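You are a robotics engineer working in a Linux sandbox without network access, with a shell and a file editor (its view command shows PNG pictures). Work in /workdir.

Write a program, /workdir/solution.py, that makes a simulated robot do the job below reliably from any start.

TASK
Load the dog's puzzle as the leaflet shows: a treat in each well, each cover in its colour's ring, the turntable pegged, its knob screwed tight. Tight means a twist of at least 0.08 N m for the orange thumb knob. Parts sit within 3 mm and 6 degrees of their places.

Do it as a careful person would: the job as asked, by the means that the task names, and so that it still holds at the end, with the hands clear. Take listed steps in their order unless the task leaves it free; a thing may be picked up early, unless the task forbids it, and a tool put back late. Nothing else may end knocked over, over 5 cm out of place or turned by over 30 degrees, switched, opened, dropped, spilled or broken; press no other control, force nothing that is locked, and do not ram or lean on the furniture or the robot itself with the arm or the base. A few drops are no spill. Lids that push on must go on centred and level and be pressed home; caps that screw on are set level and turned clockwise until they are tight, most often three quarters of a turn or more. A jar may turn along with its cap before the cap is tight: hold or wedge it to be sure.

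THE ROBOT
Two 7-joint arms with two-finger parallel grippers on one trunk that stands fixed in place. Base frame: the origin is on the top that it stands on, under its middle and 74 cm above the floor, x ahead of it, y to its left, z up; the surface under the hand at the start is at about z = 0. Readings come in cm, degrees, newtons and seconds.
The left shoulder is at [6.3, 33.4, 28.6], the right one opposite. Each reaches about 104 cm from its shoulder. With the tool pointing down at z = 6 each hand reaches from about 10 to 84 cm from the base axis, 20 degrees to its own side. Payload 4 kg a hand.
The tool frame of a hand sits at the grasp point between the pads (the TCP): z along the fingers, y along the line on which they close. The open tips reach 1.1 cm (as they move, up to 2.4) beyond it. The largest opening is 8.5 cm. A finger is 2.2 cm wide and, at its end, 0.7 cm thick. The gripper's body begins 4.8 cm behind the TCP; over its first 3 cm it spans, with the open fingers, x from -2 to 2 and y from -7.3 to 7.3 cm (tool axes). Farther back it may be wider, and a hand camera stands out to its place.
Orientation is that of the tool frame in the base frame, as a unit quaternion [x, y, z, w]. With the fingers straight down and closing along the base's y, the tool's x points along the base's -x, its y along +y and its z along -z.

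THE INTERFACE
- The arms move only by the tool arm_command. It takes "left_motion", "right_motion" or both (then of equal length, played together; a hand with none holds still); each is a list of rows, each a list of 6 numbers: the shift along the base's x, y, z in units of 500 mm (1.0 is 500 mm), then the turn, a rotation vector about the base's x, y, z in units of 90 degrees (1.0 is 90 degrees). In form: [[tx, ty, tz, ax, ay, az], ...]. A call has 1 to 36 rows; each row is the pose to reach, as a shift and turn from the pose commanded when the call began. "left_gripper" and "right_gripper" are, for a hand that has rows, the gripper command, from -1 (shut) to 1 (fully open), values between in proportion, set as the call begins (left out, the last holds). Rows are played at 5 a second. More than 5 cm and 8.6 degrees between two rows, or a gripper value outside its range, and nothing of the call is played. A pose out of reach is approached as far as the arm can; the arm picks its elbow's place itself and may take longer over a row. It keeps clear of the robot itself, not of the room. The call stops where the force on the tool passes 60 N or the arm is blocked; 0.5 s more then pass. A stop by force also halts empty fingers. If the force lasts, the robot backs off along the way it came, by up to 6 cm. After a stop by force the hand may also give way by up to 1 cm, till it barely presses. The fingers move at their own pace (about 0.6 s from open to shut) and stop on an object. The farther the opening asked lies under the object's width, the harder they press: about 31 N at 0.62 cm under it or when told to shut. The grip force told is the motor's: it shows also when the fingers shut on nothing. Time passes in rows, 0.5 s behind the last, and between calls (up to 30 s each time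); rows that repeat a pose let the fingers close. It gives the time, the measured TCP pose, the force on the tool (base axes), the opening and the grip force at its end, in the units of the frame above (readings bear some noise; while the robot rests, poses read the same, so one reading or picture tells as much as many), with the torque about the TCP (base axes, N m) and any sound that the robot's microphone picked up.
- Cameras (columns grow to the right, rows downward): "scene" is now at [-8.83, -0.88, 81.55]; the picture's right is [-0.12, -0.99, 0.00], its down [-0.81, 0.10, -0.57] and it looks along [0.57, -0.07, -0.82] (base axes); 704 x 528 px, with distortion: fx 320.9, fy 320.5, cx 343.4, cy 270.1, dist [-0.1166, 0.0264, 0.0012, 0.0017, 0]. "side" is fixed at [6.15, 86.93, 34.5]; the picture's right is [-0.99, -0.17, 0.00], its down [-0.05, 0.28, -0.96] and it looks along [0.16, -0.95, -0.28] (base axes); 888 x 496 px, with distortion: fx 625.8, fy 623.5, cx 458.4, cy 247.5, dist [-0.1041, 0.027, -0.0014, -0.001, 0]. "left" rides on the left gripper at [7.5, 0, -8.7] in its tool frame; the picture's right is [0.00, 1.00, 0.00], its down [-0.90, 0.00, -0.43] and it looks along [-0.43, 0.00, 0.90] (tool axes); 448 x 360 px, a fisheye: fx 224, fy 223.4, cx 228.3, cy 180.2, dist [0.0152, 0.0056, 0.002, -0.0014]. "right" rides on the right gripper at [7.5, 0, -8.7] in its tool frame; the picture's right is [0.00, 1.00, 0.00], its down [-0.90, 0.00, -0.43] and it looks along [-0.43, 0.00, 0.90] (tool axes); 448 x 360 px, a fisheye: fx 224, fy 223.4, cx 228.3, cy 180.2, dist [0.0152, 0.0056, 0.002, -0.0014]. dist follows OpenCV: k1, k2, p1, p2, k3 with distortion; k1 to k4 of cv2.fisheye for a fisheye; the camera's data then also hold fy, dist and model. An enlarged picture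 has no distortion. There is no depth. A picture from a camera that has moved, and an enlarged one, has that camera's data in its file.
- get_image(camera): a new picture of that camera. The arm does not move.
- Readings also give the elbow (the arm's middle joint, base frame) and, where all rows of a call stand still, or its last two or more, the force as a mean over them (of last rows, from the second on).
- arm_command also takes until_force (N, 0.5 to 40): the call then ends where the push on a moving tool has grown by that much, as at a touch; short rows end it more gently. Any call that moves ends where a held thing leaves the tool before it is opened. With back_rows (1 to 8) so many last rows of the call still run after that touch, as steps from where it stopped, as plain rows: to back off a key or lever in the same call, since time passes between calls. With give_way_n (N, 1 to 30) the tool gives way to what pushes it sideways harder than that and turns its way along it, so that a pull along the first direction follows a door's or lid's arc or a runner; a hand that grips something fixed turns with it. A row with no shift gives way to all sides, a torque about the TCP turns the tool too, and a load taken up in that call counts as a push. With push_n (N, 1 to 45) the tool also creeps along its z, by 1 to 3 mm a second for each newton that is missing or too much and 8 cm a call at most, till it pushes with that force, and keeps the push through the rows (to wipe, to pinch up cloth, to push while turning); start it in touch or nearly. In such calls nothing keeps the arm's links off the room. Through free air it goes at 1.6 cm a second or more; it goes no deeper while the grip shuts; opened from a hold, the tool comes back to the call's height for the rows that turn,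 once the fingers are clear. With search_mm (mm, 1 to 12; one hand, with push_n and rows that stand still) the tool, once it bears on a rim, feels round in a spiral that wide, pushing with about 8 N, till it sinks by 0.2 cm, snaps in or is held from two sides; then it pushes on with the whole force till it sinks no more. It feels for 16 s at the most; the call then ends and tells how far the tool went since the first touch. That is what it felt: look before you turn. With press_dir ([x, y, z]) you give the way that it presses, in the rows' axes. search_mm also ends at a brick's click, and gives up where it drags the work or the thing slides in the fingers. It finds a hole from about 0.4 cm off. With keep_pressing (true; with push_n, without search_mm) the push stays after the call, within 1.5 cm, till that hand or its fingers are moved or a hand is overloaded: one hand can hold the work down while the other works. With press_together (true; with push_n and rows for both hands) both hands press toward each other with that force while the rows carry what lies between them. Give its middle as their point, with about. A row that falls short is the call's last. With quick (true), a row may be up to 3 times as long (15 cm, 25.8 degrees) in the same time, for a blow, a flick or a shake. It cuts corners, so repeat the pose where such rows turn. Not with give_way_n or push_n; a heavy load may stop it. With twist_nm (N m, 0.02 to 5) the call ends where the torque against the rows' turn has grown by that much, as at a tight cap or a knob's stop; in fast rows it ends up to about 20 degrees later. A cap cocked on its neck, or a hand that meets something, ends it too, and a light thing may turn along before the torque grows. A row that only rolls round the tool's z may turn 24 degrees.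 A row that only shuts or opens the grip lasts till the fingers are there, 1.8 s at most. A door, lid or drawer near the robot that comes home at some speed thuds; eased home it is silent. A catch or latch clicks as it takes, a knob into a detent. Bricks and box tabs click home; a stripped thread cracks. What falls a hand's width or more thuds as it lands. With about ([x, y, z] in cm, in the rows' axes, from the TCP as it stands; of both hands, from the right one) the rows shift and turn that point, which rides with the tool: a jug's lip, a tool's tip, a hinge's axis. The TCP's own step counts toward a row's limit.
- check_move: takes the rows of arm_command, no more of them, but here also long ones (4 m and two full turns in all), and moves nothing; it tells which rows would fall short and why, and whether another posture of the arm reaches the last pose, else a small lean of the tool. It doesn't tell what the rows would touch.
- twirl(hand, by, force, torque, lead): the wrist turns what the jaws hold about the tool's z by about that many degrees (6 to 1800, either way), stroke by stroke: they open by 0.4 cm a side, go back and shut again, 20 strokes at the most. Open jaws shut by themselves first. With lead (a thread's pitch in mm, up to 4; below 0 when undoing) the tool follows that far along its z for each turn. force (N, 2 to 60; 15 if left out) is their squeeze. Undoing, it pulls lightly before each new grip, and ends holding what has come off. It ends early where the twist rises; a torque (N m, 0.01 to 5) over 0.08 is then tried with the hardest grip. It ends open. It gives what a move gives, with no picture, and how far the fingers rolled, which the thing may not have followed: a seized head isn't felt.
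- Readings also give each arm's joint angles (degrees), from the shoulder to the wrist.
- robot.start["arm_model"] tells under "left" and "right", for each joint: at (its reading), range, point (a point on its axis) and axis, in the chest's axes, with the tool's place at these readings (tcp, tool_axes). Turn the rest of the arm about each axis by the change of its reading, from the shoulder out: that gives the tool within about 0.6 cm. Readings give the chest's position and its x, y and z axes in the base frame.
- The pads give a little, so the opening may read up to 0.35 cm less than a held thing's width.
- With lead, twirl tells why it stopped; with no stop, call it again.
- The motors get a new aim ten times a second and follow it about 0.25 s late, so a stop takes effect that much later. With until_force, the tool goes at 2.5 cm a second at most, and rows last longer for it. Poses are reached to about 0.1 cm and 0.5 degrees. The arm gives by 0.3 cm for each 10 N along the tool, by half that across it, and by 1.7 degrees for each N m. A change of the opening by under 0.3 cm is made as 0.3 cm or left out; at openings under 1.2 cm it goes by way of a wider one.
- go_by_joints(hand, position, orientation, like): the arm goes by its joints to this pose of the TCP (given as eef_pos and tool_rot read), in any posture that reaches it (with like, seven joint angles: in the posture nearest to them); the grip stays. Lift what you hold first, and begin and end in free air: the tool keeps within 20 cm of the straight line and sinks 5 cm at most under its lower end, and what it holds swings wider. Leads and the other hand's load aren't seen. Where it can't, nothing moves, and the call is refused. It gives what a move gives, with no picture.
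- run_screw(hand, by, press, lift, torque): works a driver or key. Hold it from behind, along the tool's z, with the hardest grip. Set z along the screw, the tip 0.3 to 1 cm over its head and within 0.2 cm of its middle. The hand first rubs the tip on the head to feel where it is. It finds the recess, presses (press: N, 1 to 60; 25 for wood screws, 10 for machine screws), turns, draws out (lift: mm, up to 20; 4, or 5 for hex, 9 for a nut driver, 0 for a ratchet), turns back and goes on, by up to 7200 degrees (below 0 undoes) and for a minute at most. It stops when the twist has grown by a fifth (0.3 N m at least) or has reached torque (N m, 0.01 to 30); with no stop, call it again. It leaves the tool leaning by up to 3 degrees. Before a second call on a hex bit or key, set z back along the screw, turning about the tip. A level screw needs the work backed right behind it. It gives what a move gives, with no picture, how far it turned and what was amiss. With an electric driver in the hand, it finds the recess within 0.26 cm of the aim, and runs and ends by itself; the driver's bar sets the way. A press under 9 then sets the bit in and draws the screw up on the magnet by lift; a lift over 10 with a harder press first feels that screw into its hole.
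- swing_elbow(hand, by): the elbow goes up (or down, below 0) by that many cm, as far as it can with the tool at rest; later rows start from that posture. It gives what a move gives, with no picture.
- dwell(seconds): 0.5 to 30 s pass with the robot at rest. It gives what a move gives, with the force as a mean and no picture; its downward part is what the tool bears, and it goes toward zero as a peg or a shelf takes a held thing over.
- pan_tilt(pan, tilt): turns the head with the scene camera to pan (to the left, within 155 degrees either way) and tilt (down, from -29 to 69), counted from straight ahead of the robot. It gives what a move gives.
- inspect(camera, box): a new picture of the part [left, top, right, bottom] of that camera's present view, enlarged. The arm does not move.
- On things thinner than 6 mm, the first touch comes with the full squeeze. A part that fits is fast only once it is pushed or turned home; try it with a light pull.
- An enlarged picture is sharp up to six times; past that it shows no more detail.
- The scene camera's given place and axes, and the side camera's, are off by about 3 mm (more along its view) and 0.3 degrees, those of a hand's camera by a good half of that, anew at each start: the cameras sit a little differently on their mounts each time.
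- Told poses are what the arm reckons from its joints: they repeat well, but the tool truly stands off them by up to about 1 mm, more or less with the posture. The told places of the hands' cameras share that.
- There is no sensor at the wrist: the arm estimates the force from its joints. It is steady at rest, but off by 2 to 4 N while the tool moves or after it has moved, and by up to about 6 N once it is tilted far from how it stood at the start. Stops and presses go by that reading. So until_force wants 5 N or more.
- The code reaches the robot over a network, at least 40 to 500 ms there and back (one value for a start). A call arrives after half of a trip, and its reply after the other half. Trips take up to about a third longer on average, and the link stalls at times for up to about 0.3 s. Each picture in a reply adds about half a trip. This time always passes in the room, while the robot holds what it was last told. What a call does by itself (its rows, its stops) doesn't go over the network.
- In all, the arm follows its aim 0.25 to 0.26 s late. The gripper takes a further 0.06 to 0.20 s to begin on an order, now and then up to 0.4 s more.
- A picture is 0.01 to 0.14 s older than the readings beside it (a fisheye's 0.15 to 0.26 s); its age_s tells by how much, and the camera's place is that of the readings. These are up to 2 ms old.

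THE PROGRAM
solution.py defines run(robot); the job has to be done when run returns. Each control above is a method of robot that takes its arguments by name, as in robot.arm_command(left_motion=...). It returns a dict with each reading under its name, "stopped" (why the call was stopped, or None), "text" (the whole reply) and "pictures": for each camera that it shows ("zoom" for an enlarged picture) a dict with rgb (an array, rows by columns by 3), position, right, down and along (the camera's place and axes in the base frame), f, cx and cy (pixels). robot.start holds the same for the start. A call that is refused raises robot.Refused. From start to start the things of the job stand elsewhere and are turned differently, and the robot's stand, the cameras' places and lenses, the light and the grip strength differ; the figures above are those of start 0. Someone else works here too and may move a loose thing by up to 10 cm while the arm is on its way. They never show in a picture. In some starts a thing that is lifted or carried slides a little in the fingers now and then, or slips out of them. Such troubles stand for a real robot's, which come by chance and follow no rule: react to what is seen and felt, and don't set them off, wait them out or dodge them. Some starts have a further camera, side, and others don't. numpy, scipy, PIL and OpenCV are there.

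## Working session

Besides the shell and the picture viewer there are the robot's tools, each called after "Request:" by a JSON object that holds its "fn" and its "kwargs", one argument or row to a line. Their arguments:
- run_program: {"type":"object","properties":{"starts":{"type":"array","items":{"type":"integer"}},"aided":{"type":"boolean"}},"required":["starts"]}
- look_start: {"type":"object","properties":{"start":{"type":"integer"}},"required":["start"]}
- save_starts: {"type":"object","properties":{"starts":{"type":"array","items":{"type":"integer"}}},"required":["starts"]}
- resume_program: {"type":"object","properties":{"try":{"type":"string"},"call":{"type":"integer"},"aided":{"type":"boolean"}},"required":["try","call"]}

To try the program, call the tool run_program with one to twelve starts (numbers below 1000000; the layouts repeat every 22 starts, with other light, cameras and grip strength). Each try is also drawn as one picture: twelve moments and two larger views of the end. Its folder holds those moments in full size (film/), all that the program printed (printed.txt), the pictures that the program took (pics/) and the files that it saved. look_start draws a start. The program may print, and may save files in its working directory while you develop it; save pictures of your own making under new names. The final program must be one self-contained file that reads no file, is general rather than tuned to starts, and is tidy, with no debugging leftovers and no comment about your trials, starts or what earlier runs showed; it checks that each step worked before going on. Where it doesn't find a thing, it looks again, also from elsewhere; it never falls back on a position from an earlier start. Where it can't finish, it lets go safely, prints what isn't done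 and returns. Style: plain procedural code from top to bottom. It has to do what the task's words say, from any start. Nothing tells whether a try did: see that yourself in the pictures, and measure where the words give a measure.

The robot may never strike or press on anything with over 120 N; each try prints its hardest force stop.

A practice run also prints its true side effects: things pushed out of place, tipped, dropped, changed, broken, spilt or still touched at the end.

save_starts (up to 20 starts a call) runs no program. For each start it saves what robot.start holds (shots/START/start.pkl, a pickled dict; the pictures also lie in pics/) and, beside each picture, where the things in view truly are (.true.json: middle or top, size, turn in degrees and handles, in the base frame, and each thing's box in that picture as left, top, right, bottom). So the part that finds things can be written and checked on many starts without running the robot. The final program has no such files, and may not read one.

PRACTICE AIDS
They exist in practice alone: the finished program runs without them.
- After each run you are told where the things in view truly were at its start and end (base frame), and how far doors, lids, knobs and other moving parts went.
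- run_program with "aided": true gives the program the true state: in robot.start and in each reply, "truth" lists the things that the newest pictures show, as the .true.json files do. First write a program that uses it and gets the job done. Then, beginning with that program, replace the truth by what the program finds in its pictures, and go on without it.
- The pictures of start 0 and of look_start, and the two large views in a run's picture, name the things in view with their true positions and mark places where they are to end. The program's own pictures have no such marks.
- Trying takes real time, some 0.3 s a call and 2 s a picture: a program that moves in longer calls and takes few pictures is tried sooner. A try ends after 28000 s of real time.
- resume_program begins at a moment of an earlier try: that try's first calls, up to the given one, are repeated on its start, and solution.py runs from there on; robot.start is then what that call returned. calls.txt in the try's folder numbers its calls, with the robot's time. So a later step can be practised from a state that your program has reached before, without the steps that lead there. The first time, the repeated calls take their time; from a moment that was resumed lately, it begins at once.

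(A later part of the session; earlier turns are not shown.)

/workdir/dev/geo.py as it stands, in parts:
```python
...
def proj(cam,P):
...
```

View /tmp/v.png

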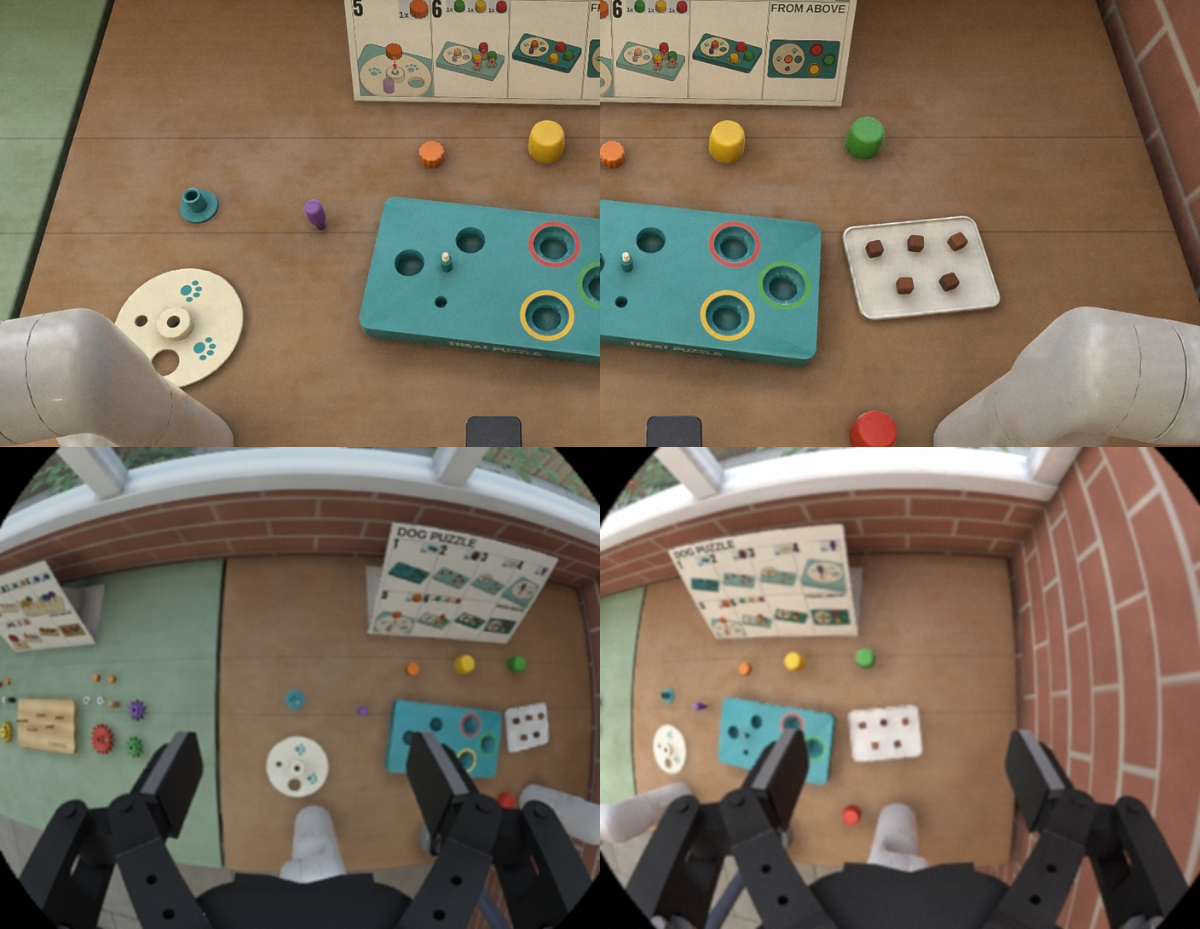

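```bash
cd /workdir && python3 -c "
import cv2,numpy as np,os
d='runs/009_start3/'
rows=[]
for suf in ['_a_w','_a','_h_w','_h']:
    r=[]
    for n in ['locking','orange','yellow','dog']:
        f=d+n+suf+'.png'
        im=cv2.imread(f) if os.path.exists(f) else np.zeros((360,448,3),np.uint8)
        r.append(cv2.resize(im,(340,int(340*im.shape[0]/im.shape[1]))) if os.path.exists(f) else np.zeros((273 if suf.endswith('w') else 340,340,3),np.uint8))
    rows.append(np.hstack(r))
cv2.imwrite('/tmp/v.png',np.vstack(rows))
"
python3 -c "
import pickle,glob,json,numpy as np
for s in range(22):
    T={}
    for f in glob.glob('/workdir/shots/%d/pics/*.true.json'%s)+glob.glob('/workdir/shots/%d/pics/*.true.json'%(s+22)):
        for t in json.load(open(f))['things']:
            if t['name']!='dog treat': T.setdefault(t['name'],t)
    print(s,' '.join('%s(%.0f,%.0f%s)'%({'puzzle board':'B','red puzzle cover':'r','yellow puzzle cover':'y','green puzzle cover':'g','puzzle turntable':'T','locking peg':'p','orange thumb knob':'k','leaflet':'L','treat tray':'tr'}.get(k,k),t['centre'][0],t['centre'][1],',%.0f'%t['yaw'] if k in('puzzle board','puzzle turntable','leaflet') else '') for k,t in sorted(T.items())))
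"
```

```text
0 g(44,-24) L(63,-14,-90) p(40,2) k(49,8) peg stand(37,28) B(24,-12,-101) T(20,16,69) r(21,-58) tr(29,-42) y(34,37)
1 g(27,-30) L(52,4,-74) p(41,51) k(46,39) peg stand(37,58) B(24,20,97) T(18,54,117) r(28,-24) tr(19,-9) y(49,46)
2 g(48,-1) L(63,18,-86) p(49,45) k(48,22) peg stand(37,58) B(26,15,-93) T(35,44,-43) r(35,-18) tr(21,-14) y(46,11)
3 g(46,-25) L(63,-2,-91) p(34,22) k(44,8) peg stand(37,38) B(26,-1,-97) T(21,37,171) r(8,-22) tr(28,-30) y(46,-7)
4 g(48,-36) L(63,7,-89) p(34,42) k(48,36) B(31,2,6) T(29,28,-108) r(46,-25) tr(23,-24) y(46,24)
5 g(46,-2) L(62,5,-92) p(54,32) k(44,6) peg stand(37,48) B(26,9,111) T(21,37,-93) r(43,-28) tr(26,-23) y(42,32)
6 g(46,-33) L(63,-14,-90) p(47,-11) k(46,34) peg stand(37,28) B(28,-15,-85) T(15,16,-117) r(39,-58) tr(23,-46) y(51,19)
7 g(49,-8) L(64,5,-92) p(63,38) k(30,44) peg stand(37,48) B(25,6,-153) T(28,31,-173) r(41,-13) tr(24,-21) y(42,30)
8 g(43,-12) L(64,1,-90) p(55,31) k(50,28) peg stand(37,42) B(19,3,-107) T(22,36,150) r(47,-22) tr(25,-27) y(42,-4)
9 g(37,-19) L(58,-5,-85) p(18,41) k(37,23) B(20,-6,-89) T(25,23,82) r(38,-40) tr(23,-35) y(41,-6)
10 g(51,-31) L(65,-6,-90) p(44,34) k(41,15) peg stand(37,32) B(27,-10,-102) T(20,18,-87) r(16,-40) tr(28,-42) y(45,-10)
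11 g(46,-25) L(61,19,-90) p(39,46) k(56,48) peg stand(37,58) B(33,10,173) T(22,51,134) r(49,-14) tr(28,-11) y(20,27)
12 g(40,-19) L(64,-2,-88) p(55,42) k(40,30) B(30,-2,167) T(21,20,85) r(38,-32) tr(25,-34) y(53,30)
13 g(10,-43) L(61,-14,-86) p(36,5) k(44,-1) B(28,-16,-88) T(17,13,-93) r(43,-39) tr(27,-45) y(54,18)
14 g(43,-16) L(63,-8,-87) p(40,22) k(42,-3) B(26,-14,-78) T(19,15,168) r(49,-44) tr(26,-43) y(42,12)
15 g(48,-25) L(58,3,-87) p(52,35) k(48,43) B(27,-8,9) T(23,19,-173) r(36,-26) tr(23,-32) y(36,10)
16 g(10,1) L(62,8,-88) p(20,47) k(47,18) peg stand(37,48) B(29,5,-91) T(23,33,-172) r(46,3) tr(29,-24) y(41,31)
17 g(43,6) L(63,4,-86) p(56,44) k(38,36) peg stand(37,48) B(21,5,96) T(22,37,2) r(39,-21) tr(21,-23) y(48,53)
18 g(38,-2) L(64,9,-87) p(17,29) k(48,57) peg stand(37,52) B(25,14,-178) T(22,43,87) r(52,-19) tr(28,-16) y(38,33)
19 g(44,-8) L(60,-2,-90) p(19,49) k(48,40) peg stand(37,48) B(30,11,12) T(23,34,180) r(39,-34) tr(23,-15) y(51,30)
20 g(44,-32) L(63,6,-90) p(52,43) k(47,6) peg stand(37,48) B(27,7,65) T(33,36,95) r(54,-20) tr(21,-24) y(47,27)
21 g(51,-45) L(63,-6,-92) p(52,20) k(41,12) B(30,-22,-2) T(17,18,-89) r(41,-38) tr(30,-45) y(12,-4)
```

View /tmp/v.png

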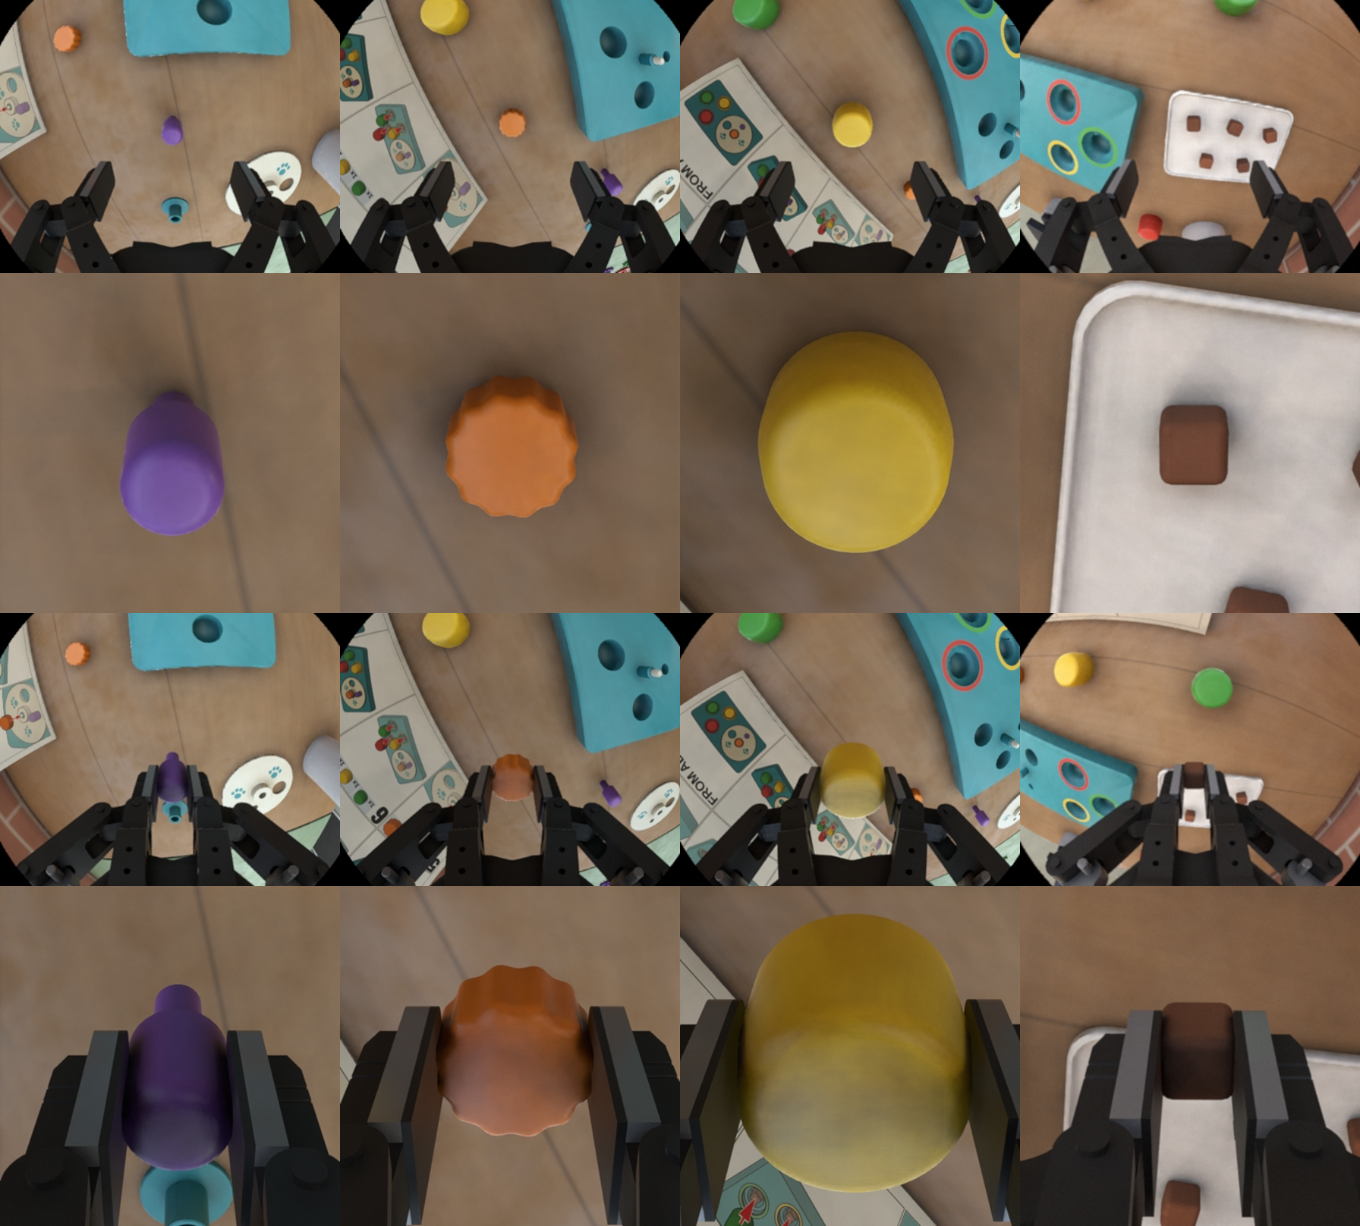

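```bash
mkdir -p /workdir/src && cd /workdir && grep -h -i -A3 "twirl" runs/006_start0/printed.txt | cut -c1-400 | tail -20; cat > dev/col.py <<'E'
import pickle,numpy as np,cv2,json,sys
sys.path.insert(0,'/workdir/dev')
from geo import proj
def gain(cam):
    x,y=np.meshgrid(np.arange(8,50,.5),np.arange(-40,40,.5)); P=np.stack([x,y,0*x],-1).reshape(-1,3)
    uv=proj(cam,P); h,w=cam['rgb'].shape[:2]; ok=(uv>0).all(1)&(uv[:,0]<w-1)&(uv[:,1]<h-1)&((P-cam['position'])@cam['along']>5)
    px=cv2.blur(cam['rgb'],(3,3))[uv[ok,1].astype(int),uv[ok,0].astype(int)].astype(np.float32)/255
    H,S,V=cv2.cvtColor(px[None],cv2.COLOR_RGB2HSV)[0].T
    m=(H>17)&(H<36)&(S>.25)&(S<.62)&(V>.15)
    c=np.median(px[m]/px[m,:1],0); return np.array([1,.762,.58])/c, m.mean(), np.median(V[m])
if __name__=='__main__':
  rows=[]
  for s in range(42):
    st=pickle.load(open(f'/workdir/shots/{s}/start.pkl','rb'))
    o=[]
    for n in('scene','left','right'):
        cam=st['pictures'][n]; g,fr,v=gain(cam); o.append('%.2f %.2f v%.2f'%(g[1],g[2],v))
        im=cv2.GaussianBlur(cam['rgb'].astype(np.float32)/255*g.astype(np.float32),(0,0),.7); hsv=cv2.cvtColor(im,cv2.COLOR_RGB2HSV)
        for t in json.load(open(f'/workdir/shots/{s}/pics/000_{n}.true.json'))['things']:
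            if 'box' not in t: continue
            p=np.array(t['centre']); p[2]=t['foot_top_z'][1]
            if 'turntable' in t['name']: a=np.radians(t['yaw']); p=p+[-4*np.cos(a)*.7+4*np.sin(a)*.7,-4*np.sin(a)*.7-4*np.cos(a)*.7,-1.5]
            if 'board' in t['name']: p[2]=3.2
            u,w=proj(cam,p[None])[0]
            if 2<u<im.shape[1]-3 and 2<w<im.shape[0]-3: rows.append((t['name'],n,*hsv[int(round(w)),int(round(u))]/[1,1,v]))
    if s<14: print(s,' | '.join(o))
  for name in sorted({r[0] for r in rows}):
    a=np.array([r[2:] for r in rows if r[0]==name and r[-1]>.55]); a[:,0]=(a[:,0]+30)%360-30
    print(name,len(a),*[np.round(np.percentile(a[:,k],[4,15,50,85,96]),2) for k in range(3)])
E
python3 dev/col.py
```

```text
0 0.99 0.97 v0.52 | 0.97 0.95 v0.55 | 0.96 0.93 v0.68
1 0.97 0.88 v0.54 | 0.92 0.83 v0.52 | 0.98 0.93 v0.61
2 1.00 0.97 v0.54 | 1.01 1.05 v0.60 | 1.02 1.01 v0.63
3 0.98 0.99 v0.55 | 0.92 0.88 v0.54 | 0.96 0.94 v0.67
4 1.01 0.99 v0.66 | 0.99 1.02 v0.66 | 0.98 0.97 v0.66
5 0.94 0.88 v0.45 | 0.93 0.89 v0.51 | 0.96 0.91 v0.68
6 0.94 0.90 v0.60 | 0.96 0.94 v0.70 | 0.95 0.89 v0.66
7 0.92 0.85 v0.59 | 0.91 0.90 v0.61 | 0.92 0.86 v0.71
8 1.00 1.03 v0.50 | 1.01 1.11 v0.71 | 1.00 1.09 v0.56
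9 1.01 1.08 v0.64 | 0.96 1.02 v0.70 | 1.00 1.07 v0.67
10 0.97 0.96 v0.49 | 0.99 0.99 v0.60 | 1.04 1.06 v0.62
11 0.94 0.91 v0.54 | 0.94 0.92 v0.52 | 0.92 0.87 v0.55
12 0.99 0.98 v0.53 | 1.01 1.03 v0.63 | 0.96 0.93 v0.61
13 0.97 0.90 v0.58 | 0.93 0.87 v0.58 | 0.93 0.85 v0.73
dog treat 472 [14.82 15.96 17.19 18.29 19.18] [0.26 0.41 0.52 0.55 0.57] [0.61 0.7  0.81 0.92 1.04]
green puzzle cover 112 [104.43 107.04 109.98 114.71 116.38] [0.39 0.41 0.47 0.56 0.58] [0.88 0.92 1.03 1.09 1.15]
leaflet 57 [22.17 25.3  29.17 32.58 33.17] [0.12 0.13 0.17 0.2  0.23] [0.67 0.72 0.98 1.18 1.3 ]
locking peg 80 [271.87 276.97 281.78 289.91 310.25] [0.27 0.34 0.38 0.43 0.44] [0.88 0.97 1.07 1.21 1.34]
orange thumb knob 98 [20.55 21.23 23.18 25.33 27.98] [0.56 0.61 0.66 0.7  0.72] [1.35 1.41 1.51 1.62 1.68]
peg stand 11 [ 76.66 167.45 178.92 182.28 186.05] [0.19 0.26 0.35 0.41 0.54] [0.57 0.58 0.62 0.77 0.78]
puzzle board 100 [177.72 180.67 183.45 186.09 188.04] [0.35 0.38 0.44 0.48 0.52] [0.99 1.03 1.1  1.19 1.26]
puzzle turntable 68 [ 11.62  32.08  36.58  43.14 233.31] [0.03 0.07 0.14 0.19 0.21] [1.36 1.49 1.61 1.73 1.8 ]
red puzzle cover 109 [0.3  1.17 3.92 5.17 6.19] [0.49 0.56 0.65 0.77 0.79] [1.01 1.14 1.25 1.37 1.41]
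treat tray 101 [ 4.7  14.63 25.18 29.83 34.04] [0.03 0.05 0.11 0.13 0.15] [1.23 1.3  1.42 1.52 1.58]
yellow puzzle cover 104 [41.54 42.48 44.74 50.05 54.04] [0.46 0.55 0.64 0.7  0.73] [1.32 1.4  1.54 1.65 1.73]
```

```bash
cd /workdir && cat > src/1_shapes.py <<'E'
"""Load the dog's puzzle: treats into the wells, then the turntable, its peg, its knob and the covers.

Lengths are in cm and angles in degrees. A pose is a 4 x 4 matrix. A thing's origin is the middle of
its foot (the board's is the foot of its post, on the top face). A hand's pose has its origin at the
TCP, x toward the hand's camera and z back along the wrist, so a hand that points down is upright.
"""
import cv2
import numpy as np
from scipy.optimize import least_squares
from scipy.spatial.transform import Rotation


# ---------------------------------------------------------------- poses and shapes

def pose_at(place, yaw=0.0, tilt=0.0):
    """The pose at a place, tilted about its own y and turned about the vertical."""
    pose = np.eye(4)
    pose[:3, :3] = Rotation.from_euler("ZY", [yaw, tilt], degrees=True).as_matrix()
    pose[:3, 3] = place
    return pose


def nudged(pose, change):
    """The pose shifted by change[:3] and turned about its origin by the rotation vector change[3:]."""
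    new = pose.copy()
    new[:3, :3] = Rotation.from_rotvec(change[3:], degrees=True).as_matrix() @ pose[:3, :3]
    new[:3, 3] += change[:3]
    return new


def raised(pose, height):
    new = pose.copy()
    new[..., 2, 3] += height
    return new


def carried(pose, points):
    """Points given in a pose's own axes, in the axes that the pose is given in."""
    return np.asarray(points, float) @ pose[:3, :3].T + pose[:3, 3]


def heading(pose):
    return np.degrees(np.arctan2(-pose[0, 1], pose[1, 1]))


def lean(pose):
    return np.degrees(np.arccos(np.clip(pose[2, 2], -1, 1)))


def wrapped(angle, period=360.0):
    return (angle + period / 2) % period - period / 2


def circle(radius, z=0.0, centre=(0.0, 0.0), count=60):
    angle = np.linspace(0, 2 * np.pi, count, endpoint=False)
    return np.c_[centre[0] + radius * np.cos(angle), centre[1] + radius * np.sin(angle), np.full(count, z)]


def lathed(*profile):
    return np.vstack([circle(radius, z) for radius, z in profile])


def oblong(x0, x1, y0, y1, corner=0.0, z=0.0):
    return np.vstack([circle(corner, z, (x, y), 24)
                      for x in (x0 + corner, x1 - corner) for y in (y0 + corner, y1 - corner)])


BOARD_TOP = 3.2
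BOARD_OUTLINE = (-8.9, 22.7, -8.8, 8.8)
PLAIN_WELLS = [(-4.5, 0.0), (2.25, 3.9)]
RINGS = [(12.3, 4.6), (12.3, -4.6), (18.5, 0.0)]
PEG_HOLE = (0.0, -4.5)
COVERS = ["green cover", "yellow cover", "red cover"]

# A shape is a list of convex bodies, each with +1 where it has the thing's colour and -1 for a hole in that.
COVER_SHAPE = [(lathed((2.3, 0), (2.35, 0.1), (2.35, 1.8), (2.1, 3.35), (2.0, 3.6), (1.75, 3.7)), 1)]
SHAPES = {
    "board": [(oblong(*BOARD_OUTLINE, 1.2), 1), (circle(0.745, 0, PEG_HOLE), -1),
              (lathed((0.4, 2.2), (0.4, 3.25)), -1)]
             + [(circle(1.78, 0, well), -1) for well in PLAIN_WELLS]
             + [(circle(3.1, 0, ring), -1) for ring in RINGS],
    "turntable": [(lathed((7.48, 0), (7.48, 0.55)), 1), (circle(0.76, 2.05), -1),
                  (circle(0.75, 0.55, PEG_HOLE), -1), (circle(1.65, 0.55, (4.5, 0)), -1),
                  (circle(0.68, 0.55, (-4.5, -0.6)), -1), (circle(0.68, 0.55, (2.25, 3.35)), -1)],
    "peg": [(lathed((0.5, 0), (0.6, 0.15), (0.6, 2.4)), 1),
            (lathed((1.1, 2.4), (1.1, 4.85), (1.0, 5.1), (0.75, 5.2)), 1)],
    "knob": [(lathed((1.57, 0), (1.57, 1.8)), 1)],
    "treat": [(np.vstack([oblong(-half, half, -half, half, half - 0.6, z)
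                          for half, z in ((0.7, 0.02), (0.85, 0.25), (0.85, 1.45), (0.7, 1.68))]), 1)],
    "leaflet": [(np.array([[0, -21, 0], [0, 21, 0], [12.4, 21, 26.5], [12.4, -21, 26.5]]), 1)],
    **dict.fromkeys(COVERS, COVER_SHAPE),
}

# Hue from, hue to, saturation from, saturation to, least brightness; after balancing on the table's wood.
COLOURS = {
    "wood": (21.5, 33, 0.27, 0.56, 0.12), "brown": (8, 20.5, 0.34, 1, 0.08), "red": (-20, 10, 0.38, 1, 0.12),
    "orange": (14, 34, 0.57, 1, 0.2), "yellow": (37, 70, 0.33, 1, 0.2), "green": (80, 150, 0.22, 1, 0.12),
    "teal": (160, 215, 0.24, 1, 0.22), "purple": (245, 325, 0.18, 1, 0.1), "pale": (-180, 360, 0, 0.26, 0.42),
}
WOOD = np.array([1.0, 0.762, 0.58])

# Colour, width and height of each thing.
THINGS = {
    "board": ("teal", 17.6, 0.0), "leaflet": ("pale", 42.0, 26.5), "stand": ("teal", 4.8, 3.0),
    "turntable": ("pale", 15.0, 2.05), "peg": ("purple", 2.2, 5.2), "knob": ("orange", 3.2, 1.8),
    "treat": ("brown", 1.7, 1.7), **{cover: (cover.split()[0], 4.7, 3.7) for cover in COVERS},
}
E
cat > src/2_vision.py <<'E'


# ---------------------------------------------------------------- pictures

def project(picture, points):
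    """The pixels of points; far outside the picture for points that are not before the camera."""
    camera = picture["pose"]
    x, y, z = np.moveaxis((points - camera[:3, 3]) @ camera[:3, :3], -1, 0)
    k = picture.get("dist")
    if picture.get("model") == "fisheye":
        radius = np.hypot(x, y) + 1e-9
        angle = np.arctan2(radius, z)
        scale = angle * np.polyval([k[3], k[2], k[1], k[0], 1], angle ** 2) / radius
        u, v, hidden = x * scale, y * scale, angle > 1.08
    else:
        u, v = x / np.maximum(z, 0.1), y / np.maximum(z, 0.1)
        square = u * u + v * v
        hidden = square > 3
        if k is not None:
            scale = np.polyval([k[4], k[1], k[0], 1], square)
            u, v = (u * scale + 2 * k[2] * u * v + k[3] * (square + 2 * u * u),
                    v * scale + 2 * k[3] * u * v + k[2] * (square + 2 * v * v))
    pixels = np.stack([picture["cx"] + picture["f"] * u,
                       picture["cy"] + picture.get("fy", picture["f"]) * v], -1)
    return np.where(hidden[..., None], -1e4, pixels)


def sampled(image, pixels, outside=0.0):
    return cv2.remap(image, pixels.astype(np.float32), None, cv2.INTER_LINEAR, borderValue=outside)


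def prepared(raw, gain=(1.0, 1.0, 1.0), mount=np.zeros(6)):
    """A picture with its camera's pose, corrected for the mount, and its colours balanced."""
    told = np.eye(4)
    told[:3] = np.c_[raw["right"], raw["down"], raw["along"], raw["position"]]
    smooth = cv2.GaussianBlur((raw["rgb"] * np.array(gain) / 255).astype(np.float32), (0, 0), 0.8)
    return {**raw, "pose": told @ nudged(np.eye(4), mount), "smooth": smooth,
            "hsv": cv2.cvtColor(smooth, cv2.COLOR_RGB2HSV)}


def mask(picture, colour):
    low, high, least, most, bright = COLOURS[colour]
    hue, saturation, value = np.moveaxis(picture["hsv"], -1, 0)
    return (((hue - low) % 360 <= high - low) & (saturation >= least) & (saturation <= most)
            & (value >= bright)).astype(np.float32)


def grid(centre, half, step, z):
    """A level square of points; columns run along x and rows along y."""
    ticks = np.arange(-half, half + step / 2, step)
    x, y = np.meshgrid(centre[0] + ticks, centre[1] + ticks)
    return np.dstack([x, y, np.full_like(x, z)])


def colour_map(view, colour, points):
    """Which points of a grid have a colour (NaN where unseen). A view is a list of pictures from one place."""
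    result = np.full(points.shape[:2], np.nan, np.float32)
    for picture in view:
        part = sampled(mask(picture, colour), project(picture, points), np.nan)
        result = np.where(np.isnan(part), result, part)
    return result


def colour_gain(raw):
    """The gains that take a camera's colour cast off the wooden table."""
    picture = prepared(raw)
    pixels = project(picture, grid((30, 0), 30, 0.5, 0))
    hue, saturation, value = np.moveaxis(sampled(picture["hsv"], pixels), -1, 0)
    wooden = (hue > 16) & (hue < 38) & (saturation > 0.22) & (saturation < 0.64) & (value > 0.15)
    if wooden.sum() < 200:
        return np.ones(3)
    wood = sampled(picture["smooth"], pixels)[wooden]
    return WOOD / np.median(wood / wood[:, :1], axis=0)


def disc(width, step):
    size = int(width / step) // 2 * 2 + 1
    return cv2.getStructuringElement(cv2.MORPH_ELLIPSE, (size, size))


def patches(view, colour, points, thinnest):
    """The patches of a colour on a grid, as (middle, area, grid points)."""
    step = points[0, 1, 0] - points[0, 0, 0]
    found = (colour_map(view, colour, points) > 0.5).astype(np.uint8)
    count, labels = cv2.connectedComponents(cv2.morphologyEx(found, cv2.MORPH_OPEN, disc(thinnest, step)))
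    groups = [points[labels == label] for label in range(1, count)]
    return [(group.mean(0), len(group) * step ** 2, group) for group in groups]


def match(view, layers, points, yaws):
    """The level pose at which a pattern agrees best with a view, and how well (1 at the most).

    Each layer names colours, and lists convex outlines with the weight that these colours have there.
    """
    step = points[0, 1, 0] - points[0, 0, 0]
    half = int(max(np.hypot(*outline[:, :2].T).max() for _, areas in layers for outline, _ in areas) / step) + 1
    maps = [np.pad(np.nan_to_num(sum(colour_map(view, colour, points) for colour in colours)), half)
            for colours, _ in layers]
    best = (-np.inf, None)
    for yaw in yaws:
        score, full = 0.0, 0.0
        for found, (_, areas) in zip(maps, layers):
            pattern = np.zeros((2 * half + 1, 2 * half + 1), np.float32)
            for outline, weight in areas:
                corners = (carried(pose_at((0, 0, 0), yaw), outline)[:, :2] / step + half) * 16
                cv2.fillConvexPoly(pattern, cv2.convexHull(corners.astype(np.int32)), weight, shift=4)
            score = score + cv2.matchTemplate(found, pattern, cv2.TM_CCORR)
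            full += pattern.clip(0).sum()
        if score.max() / full > best[0]:
            best = (score.max() / full, pose_at(points.reshape(-1, 3)[score.argmax()], yaw))
    return best


def outline_points(shape, eye):
    """Points along a shape's edges as seen from eye: the points, steps along the edges, and their sides."""
    flats = [((body - eye)[:, :2] / np.maximum(eye[2] - body[:, 2:], 0.5)).astype(np.float32) for body, _ in shape]
    hulls = [cv2.convexHull(flat, returnPoints=False)[:, 0] for flat in flats]
    points, steps, sides = [], [], []
    for index, ((body, side), hull) in enumerate(zip(shape, hulls)):
        loop = body[np.r_[hull, hull[0]]]
        run = np.r_[0, np.cumsum(np.linalg.norm(np.diff(loop, axis=0), axis=1))]
        marks = np.linspace(0, run[-1], int(40 + 2 * run[-1]), endpoint=False)
        here, ahead, behind = (np.stack([np.interp(marks + shift, run, loop[:, axis], period=run[-1])
                                         for axis in range(3)], 1) for shift in (0, 0.05, -0.05))
        free = np.ones(len(here), bool)
        for other, (_, other_side) in enumerate(shape):
            if other != index and side > 0 and other_side > 0:
                flat = (here - eye)[:, :2] / np.maximum(eye[2] - here[:, 2:], 0.5)
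                free &= [cv2.pointPolygonTest(flats[other][hulls[other]], tuple(point), False) < 0 for point in flat]
        points.append(here[free])
        steps.append((ahead - behind)[free])
        sides.append(np.full(free.sum(), side))
    return np.vstack(points), np.vstack(steps), np.concatenate(sides)


def find_edges(picture, shape, pose, colour, reach):
    """Look across a shape's outline for the picture's edges, within reach (cm) of where the pose puts them.

    With a colour, only edges of that colour count. Gives the outline's points in the shape's own axes,
    the edges' pixels, their normals, their uncertainty in pixels, and the number of points in view.
    """
    eye = picture["pose"][:3, 3]
    points, steps, sides = outline_points([(carried(pose, body), side) for body, side in shape], eye)
    pixels = project(picture, points)
    normals = (project(picture, points + 0.1 * steps) - pixels) @ [[0, 1], [-1, 0]] * sides[:, None]
    length = np.linalg.norm(normals, axis=1)
    inside = ((pixels > 4) & (pixels < np.array(picture["rgb"].shape[1::-1]) - 5)).all(1) & (length > 0)
    points, pixels, normals = points[inside], pixels[inside], normals[inside] / length[inside, None]
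    if not len(points):
        return points, pixels, normals, np.zeros(0), 0
    scale = picture["f"] / np.linalg.norm(points - eye, axis=1)
    span = int(max(2 * reach * np.median(scale), 5))
    lines = pixels[:, None] + normals[:, None] * np.arange(-span - 4, span + 5)[:, None] / 2
    colours = sampled(picture["smooth"], lines, (np.nan,) * 3)
    strength = np.nan_to_num(np.linalg.norm(colours[:, 6:-2] - colours[:, 2:-6], axis=2))
    if colour:
        own = sampled(mask(picture, colour), lines)
        strength = np.sqrt(strength) * own[:, :-8] * (1 - own[:, 8:]) * (1 - 0.5 * np.linspace(-1, 1, 2 * span + 1) ** 2)
    peak = strength.argmax(1).clip(1, 2 * span - 1)
    before, at, after = (strength[np.arange(len(peak)), peak + shift] for shift in (-1, 0, 1))
    offset = (peak - span + (after - before) / (2 * (2 * at - before - after) + 1e-9)) / 2
    good = (at >= before) & (at >= after) & (at > 0.03)
    return (carried(np.linalg.inv(pose), points[good]), (pixels + normals * offset[:, None])[good], normals[good],
            (0.3 + 0.012 * scale)[good], len(points))


def fit(pictures, name, pose, spread, reach, mount_spread=np.zeros(6)):
    """Move a thing's pose till its outline lies on the pictures' edges.

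    The spreads tell how far the shift and turn of the thing, and of the camera on its mount, may be
    off (0 holds one fixed). Gives the pose, the share of the outline that found an edge, and the mount.
    """
    spread = np.r_[spread, mount_spread]
    free = spread > 0
    change = np.zeros(12)

    def remounted(values):
        mount = nudged(np.eye(4), values[6:])
        return [{**picture, "pose": picture["pose"] @ mount} for picture in pictures]

    def misses(values):
        moved = nudged(pose, values[:6])
        return np.concatenate([((project(picture, carried(moved, points)) - pixels) * normals).sum(1) / noise
                               for picture, (points, pixels, normals, noise, _) in zip(remounted(values), edges)])

    def residuals(scaled):
        change[free] = scaled * spread[free]
        return np.r_[misses(change), 3 * scaled]

    colour = THINGS[name][0]
    for reach, colour in ((reach, colour), (reach / 2, colour), (0.25, colour), (0.12, None), (0.06, None)):
        edges = [find_edges(picture, SHAPES[name], nudged(pose, change[:6]), colour, reach)
                 for picture in remounted(change)]
        scaled = least_squares(residuals, change[free] / spread[free], loss="cauchy", max_nfev=15,
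                               f_scale=1 + 12 * reach).x
        change[free] = scaled * spread[free]
    share = (np.abs(misses(change)) < 2.5).sum() / max(sum(edge[4] for edge in edges), 60)
    return nudged(pose, change[:6]), share, change[6:]
E
cat > dev/lib.py <<'E'
import glob,pickle,sys,numpy as np,cv2
src=''.join(open(f).read() for f in sorted(glob.glob('/workdir/src/[0-9]_*.py')))
exec(compile(src,'main','exec'))
np.set_printoptions(precision=2,suppress=True,linewidth=200)
def overlay(pic,name,pose,scale=1.0,im=None,col=(255,0,255)):
    if im is None: im=cv2.resize(pic['rgb'],None,fx=scale,fy=scale,interpolation=cv2.INTER_CUBIC).copy()
    pts,_,_=outline_points([(carried(pose,b),s) for b,s in SHAPES[name]],pic['pose'][:3,3])
    for u in project(pic,pts):
        if u[0]>-1000: cv2.circle(im,tuple(int(v) for v in ((u+.5)*scale-.5)*8),8,col,-1,cv2.LINE_AA,3)
    return im
def sheet(ims,cols,path='/tmp/v.png',w=None):
    if w: ims=[cv2.resize(i,(w,int(w*i.shape[0]/i.shape[1])),interpolation=cv2.INTER_AREA) for i in ims]
    H=max(i.shape[0] for i in ims); W=max(i.shape[1] for i in ims); rows=-(-len(ims)//cols)
    out=np.zeros((rows*H,cols*W,3),np.uint8)
    for k,i in enumerate(ims): out[k//cols*H:k//cols*H+i.shape[0],k%cols*W:k%cols*W+i.shape[1]]=i
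    cv2.imwrite(path,out[:,:,::-1])
def board_truth(t):
    a=np.radians(t['yaw']); return pose_at([t['centre'][0]-6.9*np.cos(a),t['centre'][1]-6.9*np.sin(a),3.2],t['yaw'])
E
cat > /tmp/t1.py <<'E'
exec(open('/workdir/dev/lib.py').read())
import time
D=pickle.load(open('/workdir/runs/006_start0/pics.pkl','rb'))
print(list(D))
B=board_truth({'centre':[24.3,-12],'yaw':-101})
ims=[]
names=[n for n in D if n[0]=='b' and D[n].get('model')=='fisheye']
g=colour_gain(D[names[0]]); print(g)
pics=[prepared(D[n],g) for n in names]
t=time.time()
pose,share,m=fit(pics,'board',B,[1,1,0,0,0,3],1.0,[.3,.3,.3,.3,.3,.3]); print(pose[:3,3],heading(pose),share,m,time.time()-t)
for n in names:
    p=prepared(D[n],g,m); t=time.time()
    q,s,_=fit([p],'board',nudged(pose,[.5,-.4,0,0,0,2]),[1,1,0,0,0,3],1.0); print(n,D[n]['tcp'],q[:3,3]-pose[:3,3],round(heading(q)-heading(pose),2),round(s,2),round(time.time()-t,2))
    ims.append(overlay(p,'board',q,1.5))
sheet(ims[:4],2)
E
python3 /tmp/t1.py
```

```text
['s_turntable', 's_knob', 's_cover', 's_peg', 's_post', 's_pole', 's_leaf', 's_stand', 'b0_w', 'b0', 'p0_w', 'p0', 'b1_w', 'b1', 'p1_w', 'p1', 'b2_w', 'b2', 'p2_w', 'p2', 'b3_w', 'b3', 'p3_w', 'p3', 'b4_w', 'b4', 'b5_w', 'b5', 'b6_w', 'b6', 'b7_w', 'b7', 't0_w', 't0', 't1_w', 't1', 't2_w', 't2', 't3_w', 't3', 's_grip85', 'f85', 's_grip55', 'f55', 's_grip35', 'f35', 's_grip17', 'f17', 's_grip0', 'f0', 's_gripb', 'pole_w']
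[1.   0.98 0.96]
[25.42 -5.24  3.2 ] -100.6846240249536 0.9034388964445308 [ 0.14  0.17 -0.46 -0.34 -0.06 -0.09] 0.36313629150390625
b0_w [25.67, -5.12, 13.98] [-0.   -0.02  0.  ] 0.05 0.95 0.04
b1_w [25.65, -5.07, 13.99] [-0.01  0.01  0.  ] -0.02 0.98 0.05
b2_w [25.64, -5.11, 14.01] [ 0.   -0.03  0.  ] 0.02 0.88 0.05
b3_w [25.63, -5.12, 14.0] [0.   0.01 0.  ] -0.08 0.8 0.05
b4_w [22.92, -18.87, 14.02] [-0.01 -0.02  0.  ] -0.01 0.95 0.05
b5_w [22.97, -18.85, 13.97] [0.02 0.   0.  ] -0.01 0.95 0.05
b6_w [22.95, -18.89, 14.0] [0.01 0.01 0.  ] -0.05 0.86 0.05
b7_w [22.98, -18.84, 14.03] [-0.02  0.02  0.  ] 0.07 0.95 0.05
```

View /tmp/v.png

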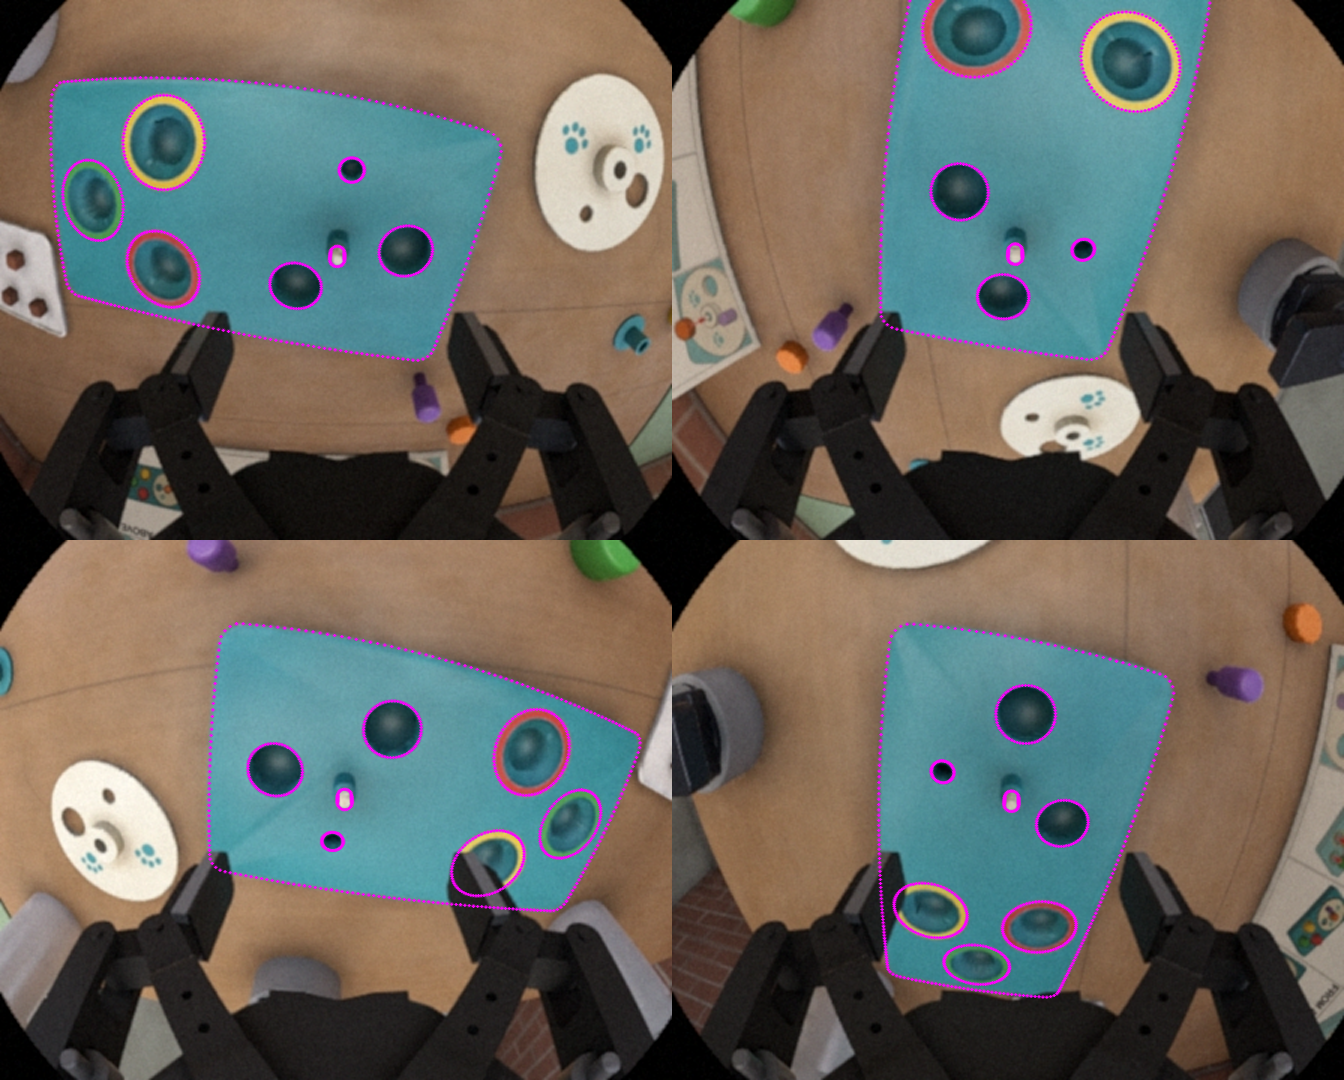

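```bash
cd /workdir && python3 - <<'E'
import re
s=open('src/1_shapes.py').read()
s=s.replace('''"board": [(oblong(*BOARD_OUTLINE, 1.2), 1), (circle(0.745, 0, PEG_HOLE), -1),
              (lathed''','''"board": [(np.vstack([oblong(*BOARD_OUTLINE, 1.2, z) for z in (0, -BOARD_TOP)]), 1),
              (circle(0.745, 0, PEG_HOLE), -1), (lathed''')
open('src/1_shapes.py','w').write(s)
E
cat > /tmp/t2.py <<'E'
exec(open('/workdir/dev/lib.py').read())
FLIP=np.diag([1.,-1,-1])
def hand_pose(p):
    T=np.eye(4); T[:3,:3]=Rotation.from_quat(p['quat']).as_matrix()@FLIP; T[:3,3]=p['tcp']; return T
K={'locking':('peg','left',5.4),'orange':('knob','left',2.85),'yellow':('yellow cover','left',3.4),'dog':('treat','right',3.55),'red':('red cover','right',3.4),'green':('green cover','right',3.4)}
ims=[];CAL={}
for st in (2,3,12,16):
    D=pickle.load(open(f'/workdir/runs/009_start{st}/pics.pkl','rb'))
    B=board_truth([t for t in D['scene']['truth'] if t['name']=='puzzle board'][0])
    for h in('left','right'):
        g=colour_gain(D['park'+h])
        names=[k+'_a_w' for k in K if K[k][1]==h and k+'_a_w' in D]+['park'+h]
        pose,share,m=fit([prepared(D[n],g) for n in names],'board',B,[.1,.1,0,0,0,.5],1.0,[.3,.3,.3,.3,.3,.3]); print(st,h,'B',pose[:3,3]-B[:3,3],round(share,2),'mount',m)
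        CAL[st,h]=(g,m)
        for k,(name,hh,zt) in K.items():
            if hh!=h or k+'_a' not in D: continue
            t=D[k+'_a']['truth']; T=pose_at([*t['centre'][:2],t['foot_top_z'][0]],t['yaw'])
            p=prepared(D[k+'_a'],g,m)
            q,s,_=fit([p],name,nudged(T,[.2,-.2,0,0,0,8]),[1,1,0,0,0,30 if name=='treat' else 0],.8)
            q2,s2,_=fit([p],name,q,[1,1,1,0,0,30 if name=='treat' else 0],.8)
            H=hand_pose(D[k+'_h']); ph=prepared(D[k+'_h'],g,m); ph['pose']=np.linalg.inv(H)@ph['pose']
            exp=(np.linalg.inv(hand_pose(D[k+'_a']))@q)[:3,3]
            r,sh,_=fit([ph],name,pose_at([0,0,T[2,3]-zt]),[.3,.1,.3,0,5,0],.8)
            print('   %-12s'%name,q[:3,3]-T[:3,3],'%.2f'%s,'zfree %.2f'%(q2[2,3]-T[2,3]),'| held',r[:3,3]-[0,0,T[2,3]-zt],'pitch %.1f share %.2f'%(np.degrees(r[0,2]),sh),'exp x %.2f'%exp[0])
            if st==3: ims+= [overlay(p,name,q),overlay(ph,name,r)]
sheet(ims,4,w=400)
pickle.dump(CAL,open('/tmp/cal.pkl','wb'))
E
python3 /tmp/t2.py
```

```text
2 left B [ 0.   -0.04  0.  ] 0.81 mount [-0.21  0.22 -0.07  0.01  0.22 -0.27]
   peg          [-0.08  0.29  0.  ] 1.00 zfree -0.09 | held [-0.46  0.06 -0.22] pitch 0.2 share 0.97 exp x -0.25
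   knob         [0.13 0.23 0.  ] 0.64 zfree 0.12 | held [-0.12  0.07  0.07] pitch -7.6 share 0.59 exp x -0.25
   yellow cover [0.12 0.23 0.  ] 1.00 zfree 0.10 | held [-0.18 -0.02  0.01] pitch 0.0 share 0.84 exp x -0.22
2 right B [-0.17  0.15  0.  ] 0.34 mount [-0.12 -0.39 -0.08 -0.1  -0.01 -0.61]
   treat        [-0.01  0.13  0.  ] 0.95 zfree -0.10 | held [-0.02 -0.   -0.44] pitch -13.3 share 0.87 exp x 0.16
   red cover    [ 0.11 -0.05  0.  ] 1.00 zfree -0.06 | held [0.09 0.02 0.09] pitch 3.7 share 0.85 exp x 0.08
   green cover  [ 0.18 -0.06  0.  ] 0.93 zfree -0.06 | held [ 0.19  0.04 -0.03] pitch -0.5 share 0.81 exp x 0.23
3 left B [ 0.01 -0.03  0.  ] 0.71 mount [-0.1   0.06  0.4   0.06 -0.06  0.22]
   peg          [0.11 0.04 0.  ] 1.00 zfree -0.08 | held [-0.22  0.04 -0.22] pitch -0.2 share 0.97 exp x -0.06
   knob         [ 0.09 -0.02  0.  ] 0.47 zfree 0.16 | held [-0.05  0.05 -0.17] pitch 0.3 share 0.58 exp x -0.08
   yellow cover [0.05 0.03 0.  ] 1.00 zfree 0.07 | held [-0.    0.05  0.04] pitch -1.1 share 0.77 exp x -0.09
3 right B [0.1  0.64 0.  ] 0.47 mount [-0.66 -0.19 -0.26 -0.62  0.39  0.09]
   treat        [-0.05  0.44  0.  ] 0.95 zfree 0.15 | held [ 0.09  0.47 -0.08] pitch -14.5 share 0.80 exp x -0.01
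   green cover  [0.54 0.21 0.  ] 0.72 zfree 0.25 | held [0.05 0.48 0.08] pitch -0.6 share 0.77 exp x -0.00
12 left B [-0. -0.  0.] 0.51 mount [-0.03 -0.03 -0.89  0.02 -0.15  0.03]
   peg          [0.18 0.25 0.  ] 0.56 zfree 0.62 | held [-0.01  0.2   0.49] pitch -0.2 share 0.95 exp x -0.14
   knob         [0.19 0.09 0.  ] 0.44 zfree 0.71 | held [0.06 0.19 0.56] pitch 0.1 share 0.65 exp x -0.02
   yellow cover [0.26 0.35 0.  ] 0.43 zfree 0.81 | held [0.02 0.17 0.76] pitch -1.2 share 0.81 exp x -0.31
12 right B [0.02 0.39 0.  ] 0.41 mount [-0.12 -0.02 -0.28  0.21  0.07 -0.3 ]
   red cover    [ 0.3  -0.05  0.  ] 0.69 zfree 0.24 | held [0.1  0.22 0.1 ] pitch -1.0 share 0.80 exp x 0.12
   green cover  [0.24 0.16 0.  ] 0.81 zfree 0.22 | held [-0.01  0.2   0.21] pitch -0.3 share 0.75 exp x -0.02
16 left B [ 0.26 -0.02  0.  ] 0.76 mount [-0.16  0.18  0.05  0.06  0.03  0.07]
   knob         [0.27 0.03 0.  ] 0.62 zfree 0.07 | held [-0.19  0.26 -0.07] pitch 1.2 share 0.56 exp x -0.09
   yellow cover [0.29 0.18 0.  ] 1.00 zfree 0.09 | held [-0.15  0.33 -0.18] pitch -1.9 share 0.78 exp x -0.15
16 right B [-0.06 -0.14  0.  ] 0.53 mount [-0.03  0.09 -0.05 -0.16  0.01 -0.23]
   treat        [-0.11 -0.16  0.  ] 0.95 zfree -0.07 | held [-0.32 -0.03 -0.46] pitch -15.0 share 0.72 exp x -0.15
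   red cover    [-0.11 -0.05  0.  ] 1.00 zfree -0.05 | held [ 0.   -0.05  0.73] pitch 17.6 share 0.74 exp x -0.03
   green cover  [-0.14 -0.06  0.  ] 0.99 zfree -0.01 | held [-0.2  -0.07  0.5 ] pitch 0.1 share 0.79 exp x -0.12
```

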